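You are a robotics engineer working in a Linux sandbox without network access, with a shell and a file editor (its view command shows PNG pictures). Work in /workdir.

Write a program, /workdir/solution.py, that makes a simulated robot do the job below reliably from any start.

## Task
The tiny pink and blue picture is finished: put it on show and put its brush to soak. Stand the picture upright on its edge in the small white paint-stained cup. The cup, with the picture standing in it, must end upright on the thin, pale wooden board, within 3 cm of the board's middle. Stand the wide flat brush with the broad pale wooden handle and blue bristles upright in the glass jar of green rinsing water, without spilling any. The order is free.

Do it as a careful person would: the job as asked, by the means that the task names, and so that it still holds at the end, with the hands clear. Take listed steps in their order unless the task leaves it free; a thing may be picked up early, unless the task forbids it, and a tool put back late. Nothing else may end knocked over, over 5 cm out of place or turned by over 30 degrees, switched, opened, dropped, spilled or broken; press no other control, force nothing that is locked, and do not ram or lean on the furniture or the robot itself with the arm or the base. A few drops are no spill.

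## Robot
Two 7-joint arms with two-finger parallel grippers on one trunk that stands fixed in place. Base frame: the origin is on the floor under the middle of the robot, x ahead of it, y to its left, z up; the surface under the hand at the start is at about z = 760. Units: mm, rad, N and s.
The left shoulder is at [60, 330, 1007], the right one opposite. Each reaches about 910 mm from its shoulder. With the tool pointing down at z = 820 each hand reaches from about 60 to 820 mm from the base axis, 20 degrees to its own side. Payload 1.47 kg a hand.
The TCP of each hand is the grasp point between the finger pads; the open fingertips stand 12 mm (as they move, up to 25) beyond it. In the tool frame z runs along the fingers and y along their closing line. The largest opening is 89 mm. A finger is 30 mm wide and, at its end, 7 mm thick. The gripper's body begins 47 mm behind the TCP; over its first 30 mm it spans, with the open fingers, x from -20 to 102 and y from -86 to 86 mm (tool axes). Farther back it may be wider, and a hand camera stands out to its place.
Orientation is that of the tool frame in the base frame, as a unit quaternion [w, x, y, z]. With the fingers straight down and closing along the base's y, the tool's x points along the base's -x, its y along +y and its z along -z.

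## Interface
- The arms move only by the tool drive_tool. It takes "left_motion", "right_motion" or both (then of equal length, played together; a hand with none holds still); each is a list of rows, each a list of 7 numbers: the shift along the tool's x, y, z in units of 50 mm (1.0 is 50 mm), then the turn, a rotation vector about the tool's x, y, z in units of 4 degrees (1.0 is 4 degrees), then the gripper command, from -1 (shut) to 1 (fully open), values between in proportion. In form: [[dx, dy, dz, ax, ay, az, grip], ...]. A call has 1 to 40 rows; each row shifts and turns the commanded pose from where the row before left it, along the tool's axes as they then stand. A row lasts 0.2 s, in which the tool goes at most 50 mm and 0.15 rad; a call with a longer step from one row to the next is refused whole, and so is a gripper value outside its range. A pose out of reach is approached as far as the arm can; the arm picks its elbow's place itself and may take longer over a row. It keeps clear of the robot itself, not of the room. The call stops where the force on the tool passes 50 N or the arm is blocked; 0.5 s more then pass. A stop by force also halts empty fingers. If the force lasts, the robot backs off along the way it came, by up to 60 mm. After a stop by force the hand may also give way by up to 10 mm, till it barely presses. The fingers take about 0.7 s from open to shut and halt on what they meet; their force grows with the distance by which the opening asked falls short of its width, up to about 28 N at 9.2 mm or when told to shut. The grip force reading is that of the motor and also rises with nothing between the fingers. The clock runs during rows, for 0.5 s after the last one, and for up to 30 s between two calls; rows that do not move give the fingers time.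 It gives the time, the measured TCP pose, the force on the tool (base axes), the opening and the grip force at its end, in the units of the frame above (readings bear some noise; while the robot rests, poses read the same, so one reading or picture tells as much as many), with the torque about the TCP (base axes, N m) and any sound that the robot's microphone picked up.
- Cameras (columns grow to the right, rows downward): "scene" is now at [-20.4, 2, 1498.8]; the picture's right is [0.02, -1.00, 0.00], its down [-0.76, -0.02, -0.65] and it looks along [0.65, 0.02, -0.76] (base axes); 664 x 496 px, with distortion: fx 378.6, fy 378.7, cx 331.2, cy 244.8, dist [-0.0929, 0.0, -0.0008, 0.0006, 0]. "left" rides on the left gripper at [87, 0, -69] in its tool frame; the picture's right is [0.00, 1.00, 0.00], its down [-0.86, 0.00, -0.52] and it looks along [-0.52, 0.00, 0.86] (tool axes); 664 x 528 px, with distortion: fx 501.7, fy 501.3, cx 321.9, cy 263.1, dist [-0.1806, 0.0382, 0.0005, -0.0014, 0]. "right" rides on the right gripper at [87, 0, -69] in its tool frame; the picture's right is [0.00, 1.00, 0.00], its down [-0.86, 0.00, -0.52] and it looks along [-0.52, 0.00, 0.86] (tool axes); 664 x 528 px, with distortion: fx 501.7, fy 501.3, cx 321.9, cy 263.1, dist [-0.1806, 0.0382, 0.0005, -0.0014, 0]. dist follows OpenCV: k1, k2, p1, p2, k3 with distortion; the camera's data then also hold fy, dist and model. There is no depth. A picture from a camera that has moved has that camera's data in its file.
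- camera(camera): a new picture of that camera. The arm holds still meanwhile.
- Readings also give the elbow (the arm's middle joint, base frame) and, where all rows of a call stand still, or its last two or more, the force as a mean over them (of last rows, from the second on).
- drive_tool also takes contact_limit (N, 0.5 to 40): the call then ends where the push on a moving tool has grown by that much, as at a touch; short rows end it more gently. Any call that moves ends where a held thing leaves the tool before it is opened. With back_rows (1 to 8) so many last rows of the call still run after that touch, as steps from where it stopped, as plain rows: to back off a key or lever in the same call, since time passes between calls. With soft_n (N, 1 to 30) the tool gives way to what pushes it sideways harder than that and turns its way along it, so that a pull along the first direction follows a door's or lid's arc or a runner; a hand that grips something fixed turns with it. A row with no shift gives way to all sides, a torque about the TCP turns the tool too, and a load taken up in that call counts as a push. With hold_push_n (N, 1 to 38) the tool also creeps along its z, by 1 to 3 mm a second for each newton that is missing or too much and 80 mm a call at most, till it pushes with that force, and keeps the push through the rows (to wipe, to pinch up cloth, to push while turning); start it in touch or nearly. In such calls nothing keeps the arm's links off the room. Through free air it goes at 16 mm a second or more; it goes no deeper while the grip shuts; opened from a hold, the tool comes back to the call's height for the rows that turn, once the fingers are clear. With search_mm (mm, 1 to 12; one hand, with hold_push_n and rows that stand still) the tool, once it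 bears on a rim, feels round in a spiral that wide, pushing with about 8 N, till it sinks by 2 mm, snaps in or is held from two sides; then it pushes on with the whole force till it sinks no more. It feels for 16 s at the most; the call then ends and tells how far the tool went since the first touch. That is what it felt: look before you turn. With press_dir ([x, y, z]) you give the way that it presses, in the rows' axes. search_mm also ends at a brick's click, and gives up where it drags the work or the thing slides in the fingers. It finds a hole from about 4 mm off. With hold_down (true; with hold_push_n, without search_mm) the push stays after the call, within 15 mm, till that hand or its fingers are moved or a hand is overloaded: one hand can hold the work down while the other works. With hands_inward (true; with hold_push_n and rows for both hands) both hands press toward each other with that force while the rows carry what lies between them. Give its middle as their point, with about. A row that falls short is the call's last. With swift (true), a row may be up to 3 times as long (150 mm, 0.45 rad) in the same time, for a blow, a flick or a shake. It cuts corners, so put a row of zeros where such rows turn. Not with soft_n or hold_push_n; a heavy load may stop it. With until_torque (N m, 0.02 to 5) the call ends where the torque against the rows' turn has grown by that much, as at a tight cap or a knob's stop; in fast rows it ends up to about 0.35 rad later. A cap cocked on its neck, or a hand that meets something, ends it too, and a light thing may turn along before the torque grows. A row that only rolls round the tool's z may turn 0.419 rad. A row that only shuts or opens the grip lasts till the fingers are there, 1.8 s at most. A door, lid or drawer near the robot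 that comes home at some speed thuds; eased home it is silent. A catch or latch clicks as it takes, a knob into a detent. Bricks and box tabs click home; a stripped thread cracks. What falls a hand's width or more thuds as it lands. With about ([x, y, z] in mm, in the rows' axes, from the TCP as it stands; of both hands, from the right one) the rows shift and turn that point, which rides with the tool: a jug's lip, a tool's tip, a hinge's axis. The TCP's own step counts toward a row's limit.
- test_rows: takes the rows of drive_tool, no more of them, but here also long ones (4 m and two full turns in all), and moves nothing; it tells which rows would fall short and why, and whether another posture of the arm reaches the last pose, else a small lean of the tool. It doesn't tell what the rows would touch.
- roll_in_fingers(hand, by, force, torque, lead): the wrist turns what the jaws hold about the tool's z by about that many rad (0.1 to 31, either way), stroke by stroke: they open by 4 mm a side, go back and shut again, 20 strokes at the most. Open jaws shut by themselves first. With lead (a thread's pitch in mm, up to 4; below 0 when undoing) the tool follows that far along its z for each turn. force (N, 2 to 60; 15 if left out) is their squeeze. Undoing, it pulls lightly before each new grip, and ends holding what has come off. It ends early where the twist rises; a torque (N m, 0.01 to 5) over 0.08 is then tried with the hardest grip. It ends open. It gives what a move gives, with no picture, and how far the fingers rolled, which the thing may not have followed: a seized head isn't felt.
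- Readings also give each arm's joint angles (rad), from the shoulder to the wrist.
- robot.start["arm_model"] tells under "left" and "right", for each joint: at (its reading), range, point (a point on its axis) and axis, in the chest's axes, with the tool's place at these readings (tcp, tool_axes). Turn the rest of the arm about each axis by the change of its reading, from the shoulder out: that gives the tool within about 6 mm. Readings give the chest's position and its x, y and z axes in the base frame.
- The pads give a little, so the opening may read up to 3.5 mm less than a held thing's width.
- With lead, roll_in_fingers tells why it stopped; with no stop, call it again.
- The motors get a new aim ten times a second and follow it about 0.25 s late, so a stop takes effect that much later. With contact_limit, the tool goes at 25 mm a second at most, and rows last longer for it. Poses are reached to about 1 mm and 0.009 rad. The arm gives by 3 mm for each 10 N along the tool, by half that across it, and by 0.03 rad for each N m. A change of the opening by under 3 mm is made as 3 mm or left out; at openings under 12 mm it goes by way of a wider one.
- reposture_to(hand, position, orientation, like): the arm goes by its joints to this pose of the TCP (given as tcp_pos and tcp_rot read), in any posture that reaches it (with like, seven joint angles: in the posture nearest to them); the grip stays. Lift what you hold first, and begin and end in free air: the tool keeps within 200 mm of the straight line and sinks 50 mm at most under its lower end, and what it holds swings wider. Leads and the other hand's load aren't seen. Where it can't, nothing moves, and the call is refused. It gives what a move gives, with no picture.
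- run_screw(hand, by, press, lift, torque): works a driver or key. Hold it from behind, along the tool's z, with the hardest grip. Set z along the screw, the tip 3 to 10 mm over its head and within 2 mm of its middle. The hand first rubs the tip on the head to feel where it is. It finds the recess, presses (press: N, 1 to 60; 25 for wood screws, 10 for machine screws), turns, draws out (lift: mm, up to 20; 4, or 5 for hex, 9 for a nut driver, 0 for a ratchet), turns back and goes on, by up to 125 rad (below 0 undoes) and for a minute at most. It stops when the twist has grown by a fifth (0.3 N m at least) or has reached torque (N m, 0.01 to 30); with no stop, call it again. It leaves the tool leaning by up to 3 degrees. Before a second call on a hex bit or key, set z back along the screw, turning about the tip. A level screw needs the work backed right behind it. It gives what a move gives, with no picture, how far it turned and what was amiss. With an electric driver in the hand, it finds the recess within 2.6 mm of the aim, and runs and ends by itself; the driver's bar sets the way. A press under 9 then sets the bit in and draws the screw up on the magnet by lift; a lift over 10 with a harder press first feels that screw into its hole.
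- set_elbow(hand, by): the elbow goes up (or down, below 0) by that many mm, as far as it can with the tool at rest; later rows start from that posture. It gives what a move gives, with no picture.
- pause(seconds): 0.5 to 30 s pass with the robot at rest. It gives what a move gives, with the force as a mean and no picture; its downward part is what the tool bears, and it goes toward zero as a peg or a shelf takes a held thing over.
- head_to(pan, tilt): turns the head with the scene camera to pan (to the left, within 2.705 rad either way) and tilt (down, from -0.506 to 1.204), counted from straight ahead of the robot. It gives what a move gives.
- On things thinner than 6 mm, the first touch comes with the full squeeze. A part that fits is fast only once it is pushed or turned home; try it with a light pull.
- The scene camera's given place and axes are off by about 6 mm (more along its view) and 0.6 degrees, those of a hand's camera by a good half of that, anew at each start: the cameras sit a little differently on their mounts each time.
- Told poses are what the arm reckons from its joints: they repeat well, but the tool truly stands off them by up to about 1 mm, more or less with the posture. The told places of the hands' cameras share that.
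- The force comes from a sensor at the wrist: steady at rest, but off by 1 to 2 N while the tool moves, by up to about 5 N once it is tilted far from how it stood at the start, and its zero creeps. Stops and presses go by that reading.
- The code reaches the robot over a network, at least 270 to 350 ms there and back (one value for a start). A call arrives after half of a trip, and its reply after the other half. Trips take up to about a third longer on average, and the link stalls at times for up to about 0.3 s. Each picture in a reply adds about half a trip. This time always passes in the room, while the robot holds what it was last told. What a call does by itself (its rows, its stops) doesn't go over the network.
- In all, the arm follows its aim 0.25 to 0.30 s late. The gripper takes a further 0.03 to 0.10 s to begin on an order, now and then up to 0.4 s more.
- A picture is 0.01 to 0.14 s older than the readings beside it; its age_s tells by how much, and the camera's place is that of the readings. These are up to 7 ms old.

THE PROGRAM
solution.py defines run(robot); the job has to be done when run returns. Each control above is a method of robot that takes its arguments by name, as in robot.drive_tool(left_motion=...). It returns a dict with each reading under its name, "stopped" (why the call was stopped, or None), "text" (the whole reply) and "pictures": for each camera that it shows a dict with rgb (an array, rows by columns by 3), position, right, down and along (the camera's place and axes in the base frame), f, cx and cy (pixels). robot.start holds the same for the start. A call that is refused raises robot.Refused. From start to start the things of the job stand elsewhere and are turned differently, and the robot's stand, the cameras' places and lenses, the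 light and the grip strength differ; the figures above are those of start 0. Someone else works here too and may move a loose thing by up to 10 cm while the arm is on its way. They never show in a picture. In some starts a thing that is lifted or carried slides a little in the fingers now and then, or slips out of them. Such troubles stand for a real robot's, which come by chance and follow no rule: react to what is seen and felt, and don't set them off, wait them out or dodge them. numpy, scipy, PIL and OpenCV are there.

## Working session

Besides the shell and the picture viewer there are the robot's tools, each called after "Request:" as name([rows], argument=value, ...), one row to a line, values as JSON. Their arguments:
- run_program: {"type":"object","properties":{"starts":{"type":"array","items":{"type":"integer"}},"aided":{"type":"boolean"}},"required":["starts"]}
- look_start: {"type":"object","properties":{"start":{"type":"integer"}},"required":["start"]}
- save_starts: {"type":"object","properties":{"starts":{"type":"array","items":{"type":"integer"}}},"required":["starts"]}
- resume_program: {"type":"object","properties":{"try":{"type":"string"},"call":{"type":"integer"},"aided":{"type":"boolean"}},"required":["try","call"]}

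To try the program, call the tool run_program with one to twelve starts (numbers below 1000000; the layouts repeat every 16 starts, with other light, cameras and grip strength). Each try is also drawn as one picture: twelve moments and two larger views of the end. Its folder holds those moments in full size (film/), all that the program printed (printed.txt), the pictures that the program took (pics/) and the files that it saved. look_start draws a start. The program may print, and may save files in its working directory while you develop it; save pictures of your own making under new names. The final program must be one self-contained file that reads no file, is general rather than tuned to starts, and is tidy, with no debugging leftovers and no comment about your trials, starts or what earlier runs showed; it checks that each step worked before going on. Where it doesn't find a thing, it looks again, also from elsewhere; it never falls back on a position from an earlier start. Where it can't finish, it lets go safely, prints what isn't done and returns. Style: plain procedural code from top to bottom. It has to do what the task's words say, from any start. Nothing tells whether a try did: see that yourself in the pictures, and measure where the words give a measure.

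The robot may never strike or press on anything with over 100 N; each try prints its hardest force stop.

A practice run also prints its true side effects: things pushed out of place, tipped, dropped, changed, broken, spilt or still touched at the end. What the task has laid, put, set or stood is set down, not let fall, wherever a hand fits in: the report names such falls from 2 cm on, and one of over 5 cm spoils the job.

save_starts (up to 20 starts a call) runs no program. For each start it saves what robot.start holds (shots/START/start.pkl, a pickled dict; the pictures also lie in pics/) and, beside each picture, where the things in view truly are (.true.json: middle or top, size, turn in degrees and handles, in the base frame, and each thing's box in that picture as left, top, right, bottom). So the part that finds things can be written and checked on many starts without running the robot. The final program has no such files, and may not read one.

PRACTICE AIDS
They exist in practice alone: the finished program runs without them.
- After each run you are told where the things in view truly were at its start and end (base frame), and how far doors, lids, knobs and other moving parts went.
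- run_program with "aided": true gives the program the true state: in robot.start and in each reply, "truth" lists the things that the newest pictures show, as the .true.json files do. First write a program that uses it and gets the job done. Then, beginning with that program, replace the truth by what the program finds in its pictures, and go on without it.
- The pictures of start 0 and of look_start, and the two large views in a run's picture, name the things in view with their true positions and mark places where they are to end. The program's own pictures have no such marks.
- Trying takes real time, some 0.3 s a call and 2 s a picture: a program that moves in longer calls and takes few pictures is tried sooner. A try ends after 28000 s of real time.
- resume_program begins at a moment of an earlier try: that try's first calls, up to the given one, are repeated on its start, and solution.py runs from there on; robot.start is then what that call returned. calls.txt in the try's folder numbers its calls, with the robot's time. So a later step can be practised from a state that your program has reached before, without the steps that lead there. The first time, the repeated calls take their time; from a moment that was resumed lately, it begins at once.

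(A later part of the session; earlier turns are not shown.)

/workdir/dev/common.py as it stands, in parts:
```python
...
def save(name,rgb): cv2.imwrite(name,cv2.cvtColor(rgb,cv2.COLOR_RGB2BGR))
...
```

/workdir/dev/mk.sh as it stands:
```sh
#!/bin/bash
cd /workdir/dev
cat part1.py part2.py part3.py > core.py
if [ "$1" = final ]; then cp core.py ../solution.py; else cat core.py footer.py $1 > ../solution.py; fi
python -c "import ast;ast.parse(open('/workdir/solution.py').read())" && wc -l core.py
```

Request:
run_program(starts=[100,101,102,103,104,105])

```text
start 100: the program ran to its end; ended at 347 s after 142 calls; force stops 0; side effects: none; picture: runs/020_start100/film.png
truly, at the start (base frame, mm): acrylic picture tile middle [353.0, 96.0, 762.0], turned -124.0 degrees; white mixing cup middle [631.0, -64.0, 790.0], turned 97.0 degrees; birch plaque middle [517.0, 120.0, 764.0], turned -54.0 degrees; flat wash brush middle [361.0, -115.0, 763.0], turned 141.0 degrees; rinsing jar middle [500.0, -65.0, 812.0], turned -75.0 degrees; paint palette middle [414.0, -271.0, 765.0], turned -86.0 degrees; green round brush middle [413.0, -338.0, 763.0], turned 4.0 degrees; crumpled paper wad middle [547.0, -276.0, 780.0], turned -90.0 degrees; black detail brush middle [355.0, -351.0, 762.0], turned 8.0 degrees; silver shader brush middle [376.0, -357.0, 764.0], turned 12.0 degrees; slate blue brush middle [402.0, -360.0, 763.0], turned 14.0 degrees; black rigger brush middle [404.0, -367.0, 769.0], turned 19.0 degrees; green yarn loop middle [585.0, -204.0, 765.0]; teal filbert brush middle [509.0, -332.0, 766.0], turned 25.0 degrees; black long brush middle [388.0, -374.0, 763.0], turned 19.0 degrees; blue flat brush middle [395.0, -390.0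, 771.0], turned 24.0 degrees
truly, at the end (base frame, mm): acrylic picture tile middle [519.0, 120.0, 808.0], turned -114.0 degrees; white mixing cup middle [518.0, 120.0, 799.0], turned 117.0 degrees; birch plaque middle [517.0, 120.0, 764.0], turned -54.0 degrees; flat wash brush middle [481.0, -50.0, 838.0], turned -42.0 degrees; rinsing jar middle [500.0, -65.0, 812.0], turned -75.0 degrees; unfinished landscape painting middle [405.0, -575.0, 766.0], turned -93.0 degrees; blue flat brush middle [395.0, -390.0, 771.0], turned 24.0 degrees; cream liner brush middle [424.0, -399.0, 764.0], turned 32.0 degrees; birch spotter brush middle [417.0, -385.0, 765.0], turned 26.0 degrees; black long brush middle [388.0, -374.0, 763.0], turned 19.0 degrees; amber round brush middle [405.0, -382.0, 764.0], turned 26.0 degrees; black rigger brush middle [404.0, -367.0, 769.0], turned 19.0 degrees; grey mixing plate middle [445.0, -435.0, 760.0], turned -90.0 degrees; silver shader brush middle [376.0, -357.0, 764.0], turned 12.0 degrees; black detail brush middle [355.0, -351.0, 762.0], turned 8.0 degrees; slate blue brush middle [402.0, -360.0, 763.0], turned 14.0 degrees
truly, parts that move: water mister trigger turns from 0 (shut) to 20 (open) degrees: -0 at the start, -0 to -0 on the way, -0 at the end
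Done: the picture stands in the cup on the board, and the brush in the jar.

start 101: the program ran to its end; ended at 350 s after 143 calls; force stops 0; side effects: none; picture: runs/020_start101/film.png
truly, at the start (base frame, mm): acrylic picture tile middle [414.0, -27.0, 762.0], turned 155.0 degrees; white mixing cup middle [642.0, -74.0, 790.0], turned -51.0 degrees; birch plaque middle [530.0, 46.0, 764.0], turned 78.0 degrees; flat wash brush middle [409.0, -158.0, 763.0], turned -9.0 degrees; rinsing jar middle [666.0, 200.0, 812.0], turned -166.0 degrees; paint palette middle [414.0, -271.0, 765.0], turned -86.0 degrees; frosted mixing slab middle [420.0, 330.0, 763.0], turned -95.0 degrees; green round brush middle [413.0, -338.0, 763.0], turned 4.0 degrees; black detail brush middle [355.0, -351.0, 762.0], turned 8.0 degrees; silver shader brush middle [376.0, -356.0, 764.0], turned 12.0 degrees; black rigger brush middle [404.0, -367.0, 769.0], turned 19.0 degrees; slate blue brush middle [402.0, -359.0, 763.0], turned 14.0 degrees; crumpled paper wad middle [547.0, -276.0, 780.0], turned -90.0 degrees; blue flat brush middle [395.0, -390.0, 771.0], turned 24.0 degrees; black long brush middle [388.0, -374.0, 763.0], turned 19.0 degrees; amber round brush middle [405.0, -381.0, 764.0], turned 26.0 degrees
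truly, at the end (base frame, mm): acrylic picture tile middle [532.0, 49.0, 808.0], turned 59.0 degrees; white mixing cup middle [532.0, 48.0, 799.0], turned -36.0 degrees; birch plaque middle [530.0, 46.0, 764.0], turned 78.0 degrees; flat wash brush middle [643.0, 205.0, 838.0], turned -15.0 degrees; rinsing jar middle [666.0, 200.0, 812.0], turned -167.0 degrees; unfinished landscape painting middle [405.0, -575.0, 766.0], turned -93.0 degrees; blue flat brush middle [395.0, -390.0, 771.0], turned 24.0 degrees; cream liner brush middle [424.0, -399.0, 764.0], turned 32.0 degrees; birch spotter brush middle [417.0, -385.0, 765.0], turned 26.0 degrees; black long brush middle [388.0, -374.0, 763.0], turned 19.0 degrees; amber round brush middle [405.0, -381.0, 764.0], turned 26.0 degrees; black rigger brush middle [404.0, -367.0, 769.0], turned 19.0 degrees; grey mixing plate middle [445.0, -435.0, 760.0], turned -90.0 degrees; silver shader brush middle [376.0, -356.0, 764.0], turned 12.0 degrees; black detail brush middle [355.0, -351.0, 762.0], turned 8.0 degrees; slate blue brush middle [402.0, -359.0, 763.0], turned 14.0 degrees
truly, parts that move: water mister trigger turns from 0 (shut) to 20 (open) degrees: -0 at the start, -0 to -0 on the way, -0 at the end
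Done: the picture stands in the cup on the board, and the brush in the jar.

start 102: the program ran to its end; ended at 471 s after 205 calls; force stops 0; side effects: none; picture: runs/020_start102/film.png
truly, at the start (base frame, mm): acrylic picture tile middle [313.0, 19.0, 762.0], turned 153.0 degrees; white mixing cup middle [432.0, -78.0, 790.0], turned -9.0 degrees; birch plaque middle [415.0, 143.0, 764.0], turned 164.0 degrees; flat wash brush middle [296.0, -99.0, 763.0], turned 160.0 degrees; rinsing jar middle [554.0, 111.0, 812.0], turned -67.0 degrees; slate bottle cap middle [612.0, -234.0, 857.0], turned -110.0 degrees; crumpled paper wad middle [447.0, -276.0, 780.0], turned -90.0 degrees; green yarn loop middle [485.0, -204.0, 765.0]; paint palette middle [314.0, -271.0, 765.0], turned -86.0 degrees; rust bottle cap middle [662.0, -189.0, 857.0], turned -170.0 degrees; water mister trigger middle [700.0, 221.0, 940.0], turned to -0.0 degrees (shut 0.0, open 20.0); navy bottle cap middle [625.0, -301.0, 857.0], turned -50.0 degrees; slate paint bottle middle [612.0, -234.0, 821.0], turned -110.0 degrees; grey crochet hook middle [514.0, -253.0, 763.0], turned 101.0 degrees; blue pencil middle [506.0, -263.0, 763.0], turned 98.0 degrees; teal filbert brush middle [409.0, -332.0, 766.0], turned 25.0 degrees
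truly, at the end (base frame, mm): acrylic picture tile middle [420.0, 148.0, 808.0], turned 62.0 degrees; white mixing cup middle [420.0, 148.0, 799.0], turned -2.0 degrees; birch plaque middle [415.0, 143.0, 764.0], turned 164.0 degrees; flat wash brush middle [532.0, 121.0, 838.0], turned -24.0 degrees; rinsing jar middle [554.0, 111.0, 812.0], turned -67.0 degrees; unfinished landscape painting middle [305.0, -575.0, 766.0], turned -93.0 degrees; grey mixing plate middle [345.0, -435.0, 760.0], turned -90.0 degrees; cream liner brush middle [324.0, -399.0, 764.0], turned 32.0 degrees; yellow yarn scrap middle [420.0, -452.0, 776.0]; blue flat brush middle [295.0, -390.0, 771.0], turned 24.0 degrees; birch spotter brush middle [317.0, -385.0, 765.0], turned 26.0 degrees; red lead box middle [422.0, -459.0, 767.0], turned -143.0 degrees; amber round brush middle [305.0, -382.0, 764.0], turned 26.0 degrees; black rigger brush middle [304.0, -367.0, 769.0], turned 19.0 degrees; black long brush middle [288.0, -374.0, 763.0], turned 19.0 degrees; green yarn ball middle [473.0, -482.0, 783.0]
truly, parts that move: water mister trigger turns from 0 (shut) to 20 (open) degrees: -0 at the start, -0 to -0 on the way, -0 at the end
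Setback: the cup is no longer in its place
Setback: the tile has slipped in the right hand
Setback: the brush has slipped in the right hand
Setback: the brush has slipped in the right hand
Done: the picture stands in the cup on the board, and the brush in the jar.

start 103: the program ran to its end; ended at 649 s after 262 calls; force stops 0; side effects: picture tile was dropped, not set down; picture: runs/020_start103/film.png
truly, at the start (base frame, mm): acrylic picture tile middle [358.0, 44.0, 762.0], turned 64.0 degrees; white mixing cup middle [639.0, -45.0, 790.0], turned 97.0 degrees; birch plaque middle [336.0, 194.0, 764.0], turned 167.0 degrees; flat wash brush middle [489.0, -40.0, 763.0], turned -53.0 degrees; rinsing jar middle [639.0, 66.0, 812.0], turned 139.0 degrees; paint palette middle [364.0, -271.0, 765.0], turned -86.0 degrees; crumpled paper wad middle [497.0, -276.0, 780.0], turned -90.0 degrees; green yarn loop middle [535.0, -204.0, 765.0]; slate bottle cap middle [662.0, -234.0, 857.0], turned -110.0 degrees; green round brush middle [363.0, -338.0, 763.0], turned 4.0 degrees; teal filbert brush middle [459.0, -332.0, 766.0], turned 25.0 degrees; frosted mixing slab middle [370.0, 330.0, 763.0], turned -95.0 degrees; slate blue brush middle [352.0, -360.0, 763.0], turned 14.0 degrees; black rigger brush middle [354.0, -367.0, 769.0], turned 19.0 degrees; silver shader brush middle [326.0, -357.0, 764.0], turned 12.0 degrees; black detail brush middle [305.0, -351.0, 762.0], turned 8.0 degrees
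truly, at the end (base frame, mm): acrylic picture tile middle [340.0, 193.0, 808.0], turned -27.0 degrees; white mixing cup middle [339.0, 192.0, 799.0], turned 132.0 degrees; birch plaque middle [336.0, 194.0, 764.0], turned 167.0 degrees; flat wash brush middle [619.0, 79.0, 838.0], turned -19.0 degrees; rinsing jar middle [639.0, 66.0, 812.0], turned 139.0 degrees; unfinished landscape painting middle [355.0, -575.0, 766.0], turned -93.0 degrees; cream liner brush middle [374.0, -399.0, 764.0], turned 32.0 degrees; blue flat brush middle [345.0, -390.0, 771.0], turned 24.0 degrees; grey mixing plate middle [395.0, -435.0, 760.0], turned -90.0 degrees; birch spotter brush middle [367.0, -385.0, 765.0], turned 26.0 degrees; amber round brush middle [355.0, -382.0, 764.0], turned 26.0 degrees; black rigger brush middle [354.0, -367.0, 769.0], turned 19.0 degrees; black long brush middle [338.0, -374.0, 763.0], turned 19.0 degrees; silver shader brush middle [326.0, -357.0, 764.0], turned 12.0 degrees; yellow yarn scrap middle [470.0, -452.0, 776.0]; slate blue brush middle [352.0, -360.0, 763.0], turned 14.0 degrees
truly, parts that move: water mister trigger turns from 0 (shut) to 20 (open) degrees: -0 at the start, -0 to -0 on the way, -0 at the end
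Setback: the cup is no longer in its place
Setback: the tile has slipped in the right hand
Setback: the cup is no longer in its place
Setback: the tile has slipped in the right hand
Setback: the cup is no longer in its place
Setback: the tile has slipped in the right hand
Done: the picture stands in the cup on the board, and the brush in the jar.

start 104: the program ran to its end; ended at 319 s after 152 calls; force stops 0; side effects: none; picture: runs/020_start104/film.png
truly, at the start (base frame, mm): acrylic picture tile middle [320.0, -114.0, 762.0], turned 135.0 degrees; white mixing cup middle [467.0, -59.0, 790.0], turned 40.0 degrees; birch plaque middle [355.0, 81.0, 764.0], turned 166.0 degrees; flat wash brush middle [511.0, -143.0, 763.0], turned 3.0 degrees; rinsing jar middle [613.0, -12.0, 812.0], turned -28.0 degrees; crumpled paper wad middle [497.0, -326.0, 780.0], turned -90.0 degrees; green yarn loop middle [535.0, -254.0, 765.0]; slate bottle cap middle [662.0, -284.0, 857.0], turned -110.0 degrees; paint palette middle [364.0, -321.0, 765.0], turned -86.0 degrees; grey crochet hook middle [564.0, -303.0, 763.0], turned 101.0 degrees; blue pencil middle [556.0, -313.0, 763.0], turned 98.0 degrees; rust bottle cap middle [712.0, -239.0, 857.0], turned -170.0 degrees; slate paint bottle middle [662.0, -284.0, 821.0], turned -110.0 degrees; teal filbert brush middle [459.0, -382.0, 766.0], turned 25.0 degrees; navy bottle cap middle [675.0, -351.0, 857.0], turned -50.0 degrees; frosted mixing slab middle [370.0, 280.0, 763.0], turned -95.0 degrees
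truly, at the end (base frame, mm): acrylic picture tile middle [360.0, 81.0, 808.0], turned 50.0 degrees; white mixing cup middle [359.0, 81.0, 799.0], turned 37.0 degrees; birch plaque middle [355.0, 81.0, 764.0], turned 166.0 degrees; flat wash brush middle [511.0, -143.0, 763.0], turned 3.0 degrees; rinsing jar middle [613.0, -12.0, 812.0], turned -28.0 degrees; blue flat brush middle [345.0, -440.0, 771.0], turned 24.0 degrees; cream liner brush middle [374.0, -449.0, 764.0], turned 32.0 degrees; birch spotter brush middle [367.0, -435.0, 765.0], turned 26.0 degrees; black rigger brush middle [354.0, -417.0, 769.0], turned 19.0 degrees; amber round brush middle [355.0, -431.0, 764.0], turned 26.0 degrees; black long brush middle [338.0, -424.0, 763.0], turned 19.0 degrees; grey mixing plate middle [395.0, -485.0, 760.0], turned -90.0 degrees; silver shader brush middle [326.0, -406.0, 764.0], turned 12.0 degrees; unfinished landscape painting middle [355.0, -625.0, 766.0], turned -93.0 degrees; black detail brush middle [305.0, -401.0, 762.0], turned 8.0 degrees; slate blue brush middle [352.0, -409.0, 763.0], turned 14.0 degrees
truly, parts that move: water mister trigger turns from 0 (shut) to 20 (open) degrees: -0 at the start, -0 to -0 on the way, -0 at the end
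Setback: the brush is no longer in its place
Setback: the brush is no longer in its place
Setback: the brush is no longer in its place
Setback: the brush is no longer in its place
Setback: the brush is no longer in its place
Setback: the brush is no longer in its place
Not done: the brush does not stand in the jar.

start 105: the program ran to its end; ended at 366 s after 158 calls; force stops 0; side effects: none; picture: runs/020_start105/film.png
truly, at the start (base frame, mm): acrylic picture tile middle [264.0, -68.0, 762.0], turned 25.0 degrees; white mixing cup middle [519.0, 27.0, 790.0], turned 170.0 degrees; birch plaque middle [316.0, 170.0, 764.0], turned 131.0 degrees; flat wash brush middle [429.0, -51.0, 763.0], turned -96.0 degrees; rinsing jar middle [586.0, 127.0, 812.0], turned 84.0 degrees; water mister trigger middle [700.0, 221.0, 940.0], turned to -0.0 degrees (shut 0.0, open 20.0); frosted mixing slab middle [320.0, 330.0, 763.0], turned -95.0 degrees; sponge middle [470.0, 380.0, 776.0]; water mister middle [700.0, 190.0, 872.0], turned -90.0 degrees; kitchen roll middle [690.0, 380.0, 875.0], turned -90.0 degrees; slate bottle cap middle [612.0, -234.0, 857.0], turned -110.0 degrees; crumpled paper wad middle [447.0, -276.0, 780.0], turned -90.0 degrees; green yarn loop middle [485.0, -204.0, 765.0]; paint palette middle [314.0, -271.0, 765.0], turned -86.0 degrees; rust bottle cap middle [662.0, -189.0, 857.0], turned -170.0 degrees; navy bottle cap middle [625.0, -301.0, 857.0], turned -50.0 degrees
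truly, at the end (base frame, mm): acrylic picture tile middle [318.0, 172.0, 808.0], turned 58.0 degrees; white mixing cup middle [317.0, 171.0, 799.0], turned 175.0 degrees; birch plaque middle [316.0, 170.0, 764.0], turned 131.0 degrees; flat wash brush middle [566.0, 138.0, 838.0], turned -21.0 degrees; rinsing jar middle [586.0, 127.0, 812.0], turned 84.0 degrees; unfinished landscape painting middle [305.0, -575.0, 766.0], turned -93.0 degrees; grey mixing plate middle [345.0, -435.0, 760.0], turned -90.0 degrees; cream liner brush middle [324.0, -399.0, 764.0], turned 32.0 degrees; yellow yarn scrap middle [420.0, -452.0, 776.0]; blue flat brush middle [295.0, -390.0, 771.0], turned 24.0 degrees; birch spotter brush middle [317.0, -385.0, 765.0], turned 26.0 degrees; red lead box middle [422.0, -459.0, 767.0], turned -143.0 degrees; amber round brush middle [305.0, -382.0, 764.0], turned 26.0 degrees; black rigger brush middle [304.0, -367.0, 769.0], turned 19.0 degrees; black long brush middle [288.0, -374.0, 763.0], turned 19.0 degrees; green yarn ball middle [473.0, -482.0, 783.0]
truly, parts that move: water mister trigger turns from 0 (shut) to 20 (open) degrees: -0 at the start, -0 to -0 on the way, -0 at the end
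Setback: the cup is no longer in its place
Done: the picture stands in the cup on the board, and the brush in the jar.
```

View /workdir/runs/020_start103/film.png

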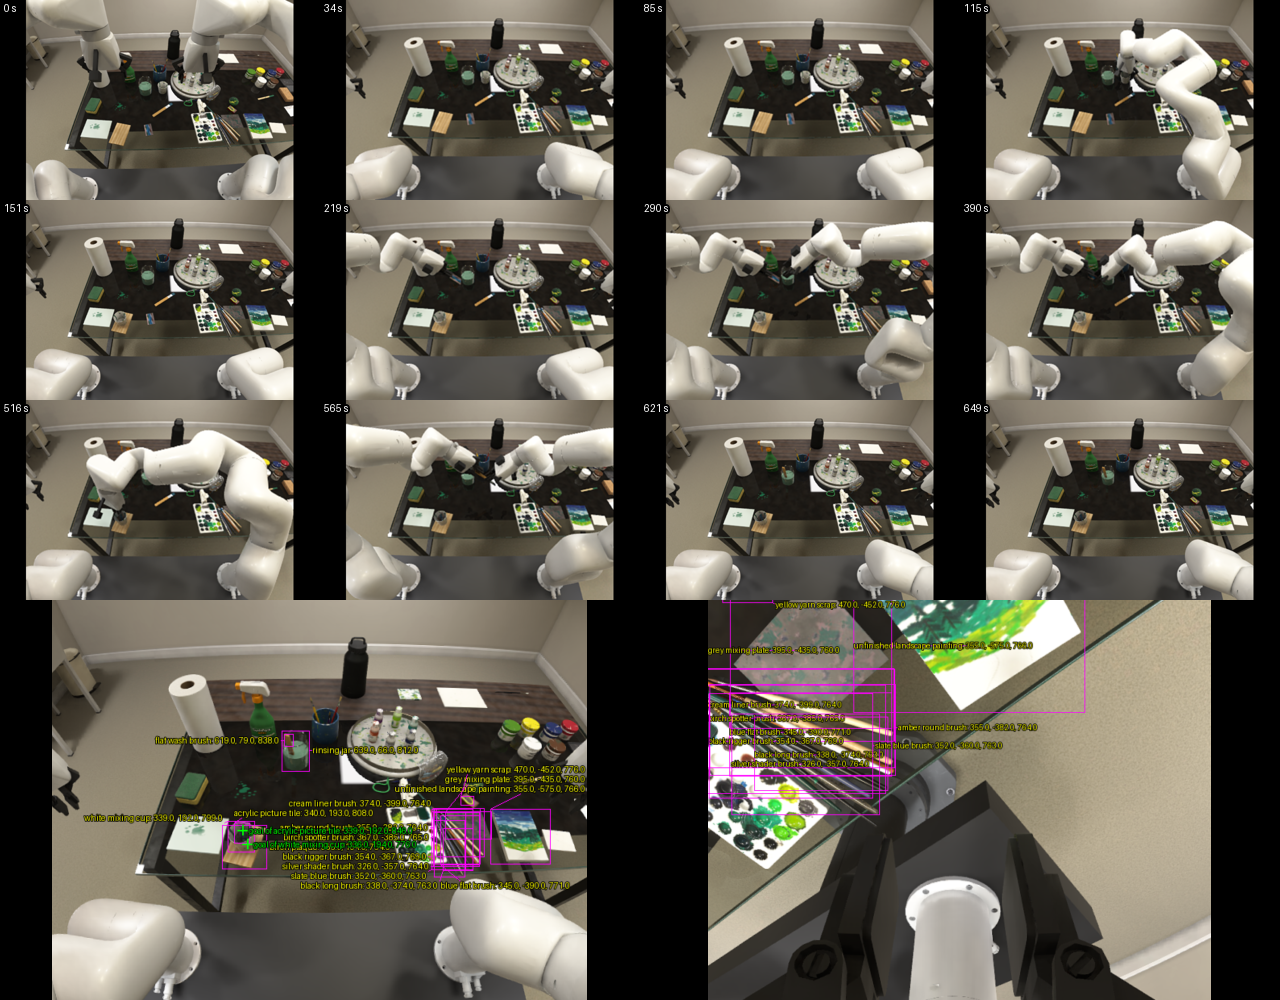

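```bash
cd /workdir/runs && ls 020_start103 020_start103/pics | head -120; cat 020_start103/calls.txt | cut -c1-200 | head -150
```

```text
020_start103:
calls.txt
film
film.png
pics
printed.txt
solution.py

020_start103/pics:
000_left.json
000_left.png
000_right.json
000_right.png
000_scene.json
000_scene.png
006_scene.json
006_scene.png
008_left.json
008_left.png
012_right.json
012_right.png
015_right.json
015_right.png
019_left.json
019_left.png
022_left.json
022_left.png
024_left.json
024_left.png
030_right.json
030_right.png
032_right.json
032_right.png
035_right.json
035_right.png
041_left.json
041_left.png
044_left.json
044_left.png
048_right.json
048_right.png
050_right.json
050_right.png
054_right.json
054_right.png
062_right.json
062_right.png
069_scene.json
069_scene.png
071_left.json
071_left.png
073_left.json
073_left.png
076_scene.json
076_scene.png
078_right.json
078_right.png
082_right.json
082_right.png
102_left.json
102_left.png
105_left.json
105_left.png
120_scene.json
120_scene.png
122_left.json
122_left.png
125_right.json
125_right.png
129_right.json
129_right.png
145_left.json
145_left.png
148_left.json
148_left.png
152_left.json
152_left.png
167_scene.json
167_scene.png
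169_left.json
169_left.png
172_right.json
172_right.png
175_right.json
175_right.png
191_left.json
191_left.png
194_left.json
194_left.png
207_scene.json
207_scene.png
209_left.json
209_left.png
211_left.json
211_left.png
214_left.json
214_left.png
230_right.json
230_right.png
233_right.json
233_right.png
236_right.json
236_right.png
244_scene.json
244_scene.png
246_left.json
246_left.png
248_left.json
248_left.png
250_scene.json
250_scene.png
252_right.json
252_right.png
255_right.json
255_right.png
271_left.json
271_left.png
274_left.json
274_left.png
277_left.json
1 1.3 s head_to
2 7.9 s drive_tool
3 14.4 s drive_tool
4 14.7 s camera
5 18.5 s drive_tool
6 18.8 s camera
7 21.9 s drive_tool
8 26.6 s drive_tool
9 27.0 s camera
10 29.9 s drive_tool
11 30.3 s camera
12 34.3 s drive_tool
13 38.2 s drive_tool
14 38.5 s camera
15 43.6 s drive_tool
16 43.8 s camera
17 48.1 s drive_tool
18 48.5 s camera
19 54.6 s drive_tool
20 59.6 s reposture_to
21 64.0 s drive_tool
22 64.3 s camera
23 68.4 s drive_tool
24 68.7 s camera
25 72.9 s drive_tool
26 73.2 s camera
27 79.5 s drive_tool
28 84.8 s reposture_to
29 88.2 s drive_tool
30 88.5 s camera
31 91.1 s drive_tool
32 91.4 s camera
33 95.7 s drive_tool
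34 102.2 s drive_tool
35 102.5 s camera
36 105.8 s drive_tool
37 106.1 s camera
38 108.4 s drive_tool
39 112.4 s drive_tool
40 112.7 s camera
41 115.2 s drive_tool
42 116.5 s drive_tool
43 117.8 s drive_tool
44 121.7 s drive_tool
45 125.4 s drive_tool
46 125.7 s camera
47 129.8 s drive_tool
48 131.1 s drive_tool
49 133.3 s drive_tool
50 139.8 s drive_tool
51 140.1 s camera
52 143.8 s drive_tool
53 144.2 s camera
54 146.3 s drive_tool
55 146.6 s camera
56 150.3 s drive_tool
57 150.6 s camera
58 157.5 s drive_tool
59 157.8 s camera
60 159.2 s drive_tool
61 161.1 s drive_tool
62 161.4 s camera
63 163.9 s drive_tool
64 167.2 s drive_tool
65 168.2 s drive_tool
66 170.2 s drive_tool
67 173.6 s drive_tool
68 182.4 s drive_tool
69 183.6 s drive_tool
70 186.7 s drive_tool
71 190.7 s drive_tool
72 192.9 s drive_tool
73 195.1 s drive_tool
74 197.0 s drive_tool
75 201.0 s drive_tool
76 202.6 s reposture_to
77 207.7 s drive_tool
78 208.0 s camera
79 209.5 s drive_tool
80 211.9 s drive_tool
81 212.2 s camera
82 213.7 s drive_tool
83 218.9 s drive_tool
84 223.8 s drive_tool
85 228.1 s drive_tool
86 229.5 s drive_tool
87 230.8 s drive_tool
88 232.7 s drive_tool
89 235.9 s drive_tool
90 239.8 s drive_tool
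91 240.9 s drive_tool
92 245.7 s drive_tool
93 246.0 s camera
94 249.8 s drive_tool
95 250.1 s camera
96 254.4 s drive_tool
97 258.4 s drive_tool
98 258.8 s camera
99 260.1 s drive_tool
100 262.2 s drive_tool
101 262.5 s camera
102 264.9 s drive_tool
103 268.3 s drive_tool
104 269.4 s drive_tool
105 271.2 s drive_tool
106 274.4 s drive_tool
107 277.5 s drive_tool
108 281.5 s drive_tool
109 284.8 s drive_tool
110 287.1 s drive_tool
111 288.3 s drive_tool
112 290.1 s drive_tool
113 295.0 s drive_tool
114 300.1 s drive_tool
115 300.4 s camera
116 301.8 s drive_tool
117 304.3 s drive_tool
118 304.6 s camera
119 305.9 s drive_tool
120 308.3 s drive_tool
121 308.7 s camera
122 310.6 s drive_tool
123 316.4 s drive_tool
124 320.7 s drive_tool
125 323.9 s drive_tool
126 325.4 s drive_tool
127 327.4 s drive_tool
128 329.3 s drive_tool
129 332.4 s drive_tool
130 334.8 s drive_tool
131 340.0 s drive_tool
132 342.0 s drive_tool
133 346.1 s drive_tool
134 346.4 s camera
135 350.3 s drive_tool
136 350.6 s camera
137 355.0 s drive_tool
138 360.1 s drive_tool
139 360.4 s camera
140 361.6 s drive_tool
141 364.3 s drive_tool
142 364.6 s camera
143 367.1 s drive_tool
144 370.3 s drive_tool
145 371.4 s drive_tool
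146 373.4 s drive_tool
147 376.7 s drive_tool
148 382.4 s drive_tool
149 386.3 s drive_tool
150 389.8 s drive_tool
```

```bash
cd /workdir/dev && cat pv.py; cat rv.py; cat footer.py; ls ../runs/020_start103/pics | grep png | tail -12; ls ../runs/020_start104/pics | grep png | tr '\n' ' '; ls ../runs/020_start102/pics | grep png | tr '\n' ' '
```

```text
from common import *
import sys
d=sys.argv[1]; R=runpics('../runs/'+d if not d.startswith('/') else d)
idx=[int(a) for a in sys.argv[2].split(',')]
cols=int(sys.argv[3]) if len(sys.argv)>3 else 4
sheet([loadpic(R[i][0])['rgb'] for i in idx],'m1.png',cols=cols,w=min(664,1600//cols),labels=[f"{i} {R[i][1]['cam']} {R[i][1]['tag']}" for i in idx])
from common import *
import core as V, sys
from scipy.spatial.transform import Rotation
ims=[];labs=[]
for a in sys.argv[1:]:
    k,r,i=a.replace('/','_start').split(':'); d='../runs/'+r; f,l=runpics(d)[int(i)]
    pic=loadpic(f)
    if l['cam']!='scene':
        m=[x for x in open(d+'/log.txt') if x.strip().startswith('calibrate')]
        sh=eval(m[-1][m[-1].index('{'):],{'array':np.array})
        w,x,y,z=l['tcp'][1]; R=Rotation.from_quat([x,y,z,w]).as_matrix(); pic['position']=pic['position']+R@sh[l['cam']]
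    t=l['truth'][k]; im=rect(pic,t['centre'],t['foot_top_z'][0]+V.LOOKS[k]['top'],60,0.3)
    pts,n=V.outline(k); pts=pts@V.spin(tpose(k,t)[2]).T
    for p in pts: cv2.circle(im,(int(200+p[0]/0.3),int(200-p[1]/0.3)),1,(255,0,0),-1)
    ims.append(im); labs.append(a)
sheet(ims,'m1.png',cols=4,w=450,labels=labs)


# ================= development harness =================
import json as _json, traceback as _tb, sys as _sys
_LOG = open('log.txt', 'w'); _PICS = []
_N = {'tile':'acrylic picture tile','cup':'white mixing cup','board':'birch plaque','brush':'flat wash brush','jar':'rinsing jar'}
_T = {}; _calls = [0]; _print = print
def _log(*a): _LOG.write(' '.join(map(str, a)) + '\n'); _LOG.flush()
def print(*a): _log('!!', *a); _print(*a)
def _r(a, n=1): return np.round(np.asarray(a, float), n).tolist()
def _stack():
    f = _sys._getframe(2); out = []
    while f and f.f_code.co_name != '_run':
        if not f.f_code.co_name.startswith(('_', '<')) and f.f_code.co_name not in ('achieve', 'place', 'drive', 'look', 'run', 'view_from'): out.append(f.f_code.co_name)
        f = f.f_back
    return '/'.join(out[::-1])
def _truth(r):
    T = {k: t for k, n in _N.items() for t in (r.get('truth') or []) if t['name'] == n}
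    for k, t in T.items():
        o = _T.get(k)
        if o is None or np.linalg.norm(np.subtract(o['centre'], t['centre'])) > 1.5 or o.get('tilt') != t.get('tilt'):
            _log('      truth', k, t['centre'], 'tilt', t.get('tilt'), 'yaw', t.get('yaw'))
        _T[k] = t
    return T
class _Proxy:
    def __init__(s, robot): s.r = robot; s.start = robot.start; s.Refused = robot.Refused; s.last = robot.start
    def pause(s, **k): _calls[0] += 1; return s.r.pause(**k)
    def head_to(s, **k): _calls[0] += 1; return s.r.head_to(**k)
    def reposture_to(s, **k):
        h = k['hand']; _calls[0] += 1
        try: r = s.last = s.r.reposture_to(**k)
        except s.Refused as e: _log('REFUSED reposture', e); raise
        _log(_calls[0], r['clock'], 'REPOSTURE', h, r[h + '_tcp_pos'], r[h + '_joint angles'], 'E', _r(r[h + '_elbow'], 0), r['stopped'] or '')
        return r
    def drive_tool(s, **k):
        r = s.last = s.r.drive_tool(**k); _calls[0] += 1
        h = 'left' if 'left_motion' in k else 'right'
        st = r['stopped'] or ''
        if 'changed by as much' in st: st = 'TOUCH'
        _log(_calls[0], r['clock'], _stack(), h[0].upper(), r[h + '_tcp_pos'], 'w', r[h + '_width'], r[h + '_grip_force'], 'F', r[h + '_contact_force'], 'q7', r[h + '_joint angles'][6], 'E', _r(r[h + '_elbow'], 0), st, ('SOUND ' + str(r.get('sound'))) if r.get('sound') else '')
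        return r
    def camera(s, camera):
        r = s.r.camera(camera=camera); _calls[0] += 1
        tag = _stack(); _log(_calls[0], '  PIC', len(_PICS), camera, tag)
        T = _truth(r)
        _PICS.append(dict(cam=camera, tag=tag, truth=T, tcp=[s.last.get(camera + '_tcp_pos'), s.last.get(camera + '_tcp_rot')], pos=_r(r['pictures'][camera]['position'])))
        r['pictures'][camera]['_i'] = len(_PICS) - 1
        _json.dump(_PICS, open('log.json', 'w'))
        return r
_matches = matches
def matches(job, pic, name, centre, span):
    m = _matches(job, pic, name, centre, span)
    score, pose = m[0] if m else (0, None)
    rec = _PICS[pic['_i']]; t = rec['truth'].get(name); e = ''
    if t and pose is not None: e = 'err %s' % _r(pose[:3] - [*t['centre'][:2], t['foot_top_z'][0] + LOOKS[name]['top']])
    _log('      ' + ('sfind' if rec['cam'] == 'scene' else 'find'), name, 'score %.2f' % score, None if pose is None else _r(pose[:3]) + [round(float(np.degrees(pose[3])))], e, 'next %.2f' % m[1][0] if len(m) > 1 else '')
    return m
_sample = sample
def sample(pic, channel, points, outside=0.0):
    v = _sample(pic, channel, points, outside)
    if _sys._getframe(1).f_code.co_name == 'stands_inside': _log('      share', channel, round(float(np.mean(v > 0.7)), 3))
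    return v
def _logged(f):
    def _g(job, *a):
        r = f(job, *a); _log('      ' + f.__name__, a, r if r is not None else job.camera_shift); return r
    return _g
plan_cup, plan_flat, calibrate, plan_handover = map(_logged, (plan_cup, plan_flat, calibrate, plan_handover))
_core_run = run
def _run(robot):
    try: _core_run(_Proxy(robot))
    except Exception: _log(_tb.format_exc()); raise
run = _run
274_left.png
277_left.png
285_scene.png
287_left.png
289_scene.png
291_left.png
293_left.png
295_scene.png
297_left.png
299_left.png
301_scene.png
303_left.png
000_left.png 000_right.png 000_scene.png 006_scene.png 008_left.png 012_right.png 015_right.png 019_left.png 021_left.png 024_left.png 030_right.png 033_right.png 035_right.png 039_right.png 042_right.png 046_left.png 049_left.png 053_left.png 060_left.png 067_scene.png 069_left.png 071_left.png 074_scene.png 076_right.png 080_right.png 099_left.png 103_left.png 106_left.png 115_scene.png 117_left.png 119_scene.png 121_right.png 124_right.png 128_scene.png 130_right.png 133_right.png 137_scene.png 139_right.png 142_right.png 146_scene.png 148_right.png 151_right.png 155_scene.png 157_right.png 160_right.png 164_scene.png 166_right.png 169_right.png 172_scene.png 173_scene.png 175_left.png 177_left.png 179_scene.png 181_left.png 183_scene.png 000_left.png 000_right.png 000_scene.png 006_scene.png 008_left.png 012_right.png 015_right.png 019_left.png 021_left.png 024_left.png 030_right.png 033_right.png 035_right.png 042_left.png 044_left.png 047_left.png 049_left.png 053_left.png 057_scene.png 059_right.png 062_right.png 066_left.png 068_left.png 072_left.png 079_left.png 085_scene.png 087_left.png 089_left.png 092_scene.png 094_right.png 097_right.png 107_scene.png 109_left.png 113_right.png 116_right.png 133_left.png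 136_left.png 140_left.png 148_scene.png 150_left.png 152_scene.png 154_right.png 157_right.png 168_scene.png 170_right.png 172_right.png 175_right.png 185_scene.png 187_right.png 189_right.png 192_right.png 209_left.png 212_left.png 215_left.png 223_scene.png 225_left.png 227_scene.png 229_left.png 231_left.png 233_scene.png 235_left.png 237_scene.png 239_left.png 
```

```bash
cd /workdir/dev && python - <<'EOF'
from PIL import Image, ImageDraw
fs=['102_left','105_left','145_left','148_left','152_left','191_left','194_left','062_right','054_right']
W,H=664,528
im=Image.new('RGB',(W*3,H*3))
for i,f in enumerate(fs):
    a=Image.open(f'/workdir/runs/020_start103/pics/{f}.png'); ImageDraw.Draw(a).text((5,5),f,fill='yellow'); im.paste(a,((i%3)*W,(i//3)*H))
im.resize((1500,1193)).save('m1.png')
EOF
```

```text
(no output)
```

View /workdir/dev/m1.png

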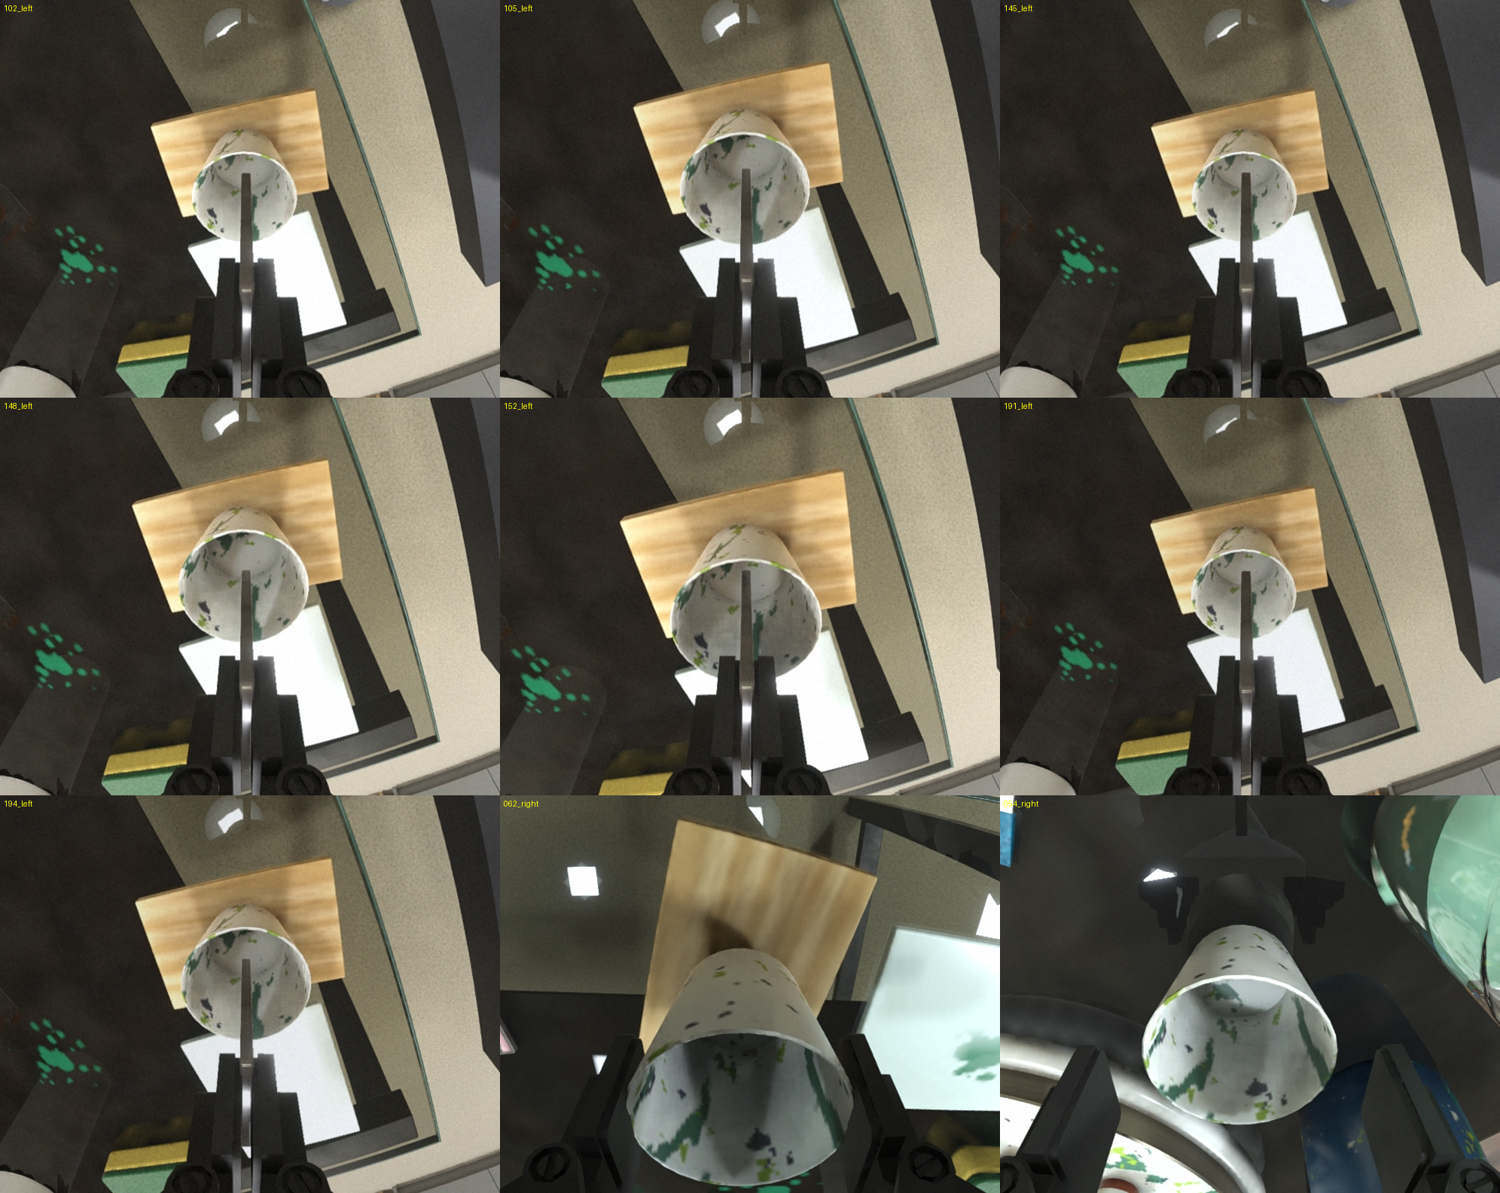

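```bash
cd /workdir/dev && ./mk.sh && python - <<'EOF'
from PIL import Image, ImageDraw
fs=[('104','121_right'),('104','124_right'),('104','133_right'),('102','053_left'),('102','097_right'),('102','157_right')]
W,H=664,528
im=Image.new('RGB',(W*3,H*2))
for i,(r,f) in enumerate(fs):
    a=Image.open(f'/workdir/runs/020_start{r}/pics/{f}.png'); ImageDraw.Draw(a).text((5,5),r+' '+f,fill='yellow'); im.paste(a,((i%3)*W,(i//3)*H))
im.resize((1500,795)).save('m1.png')
EOF
```

```text
821 core.py
```

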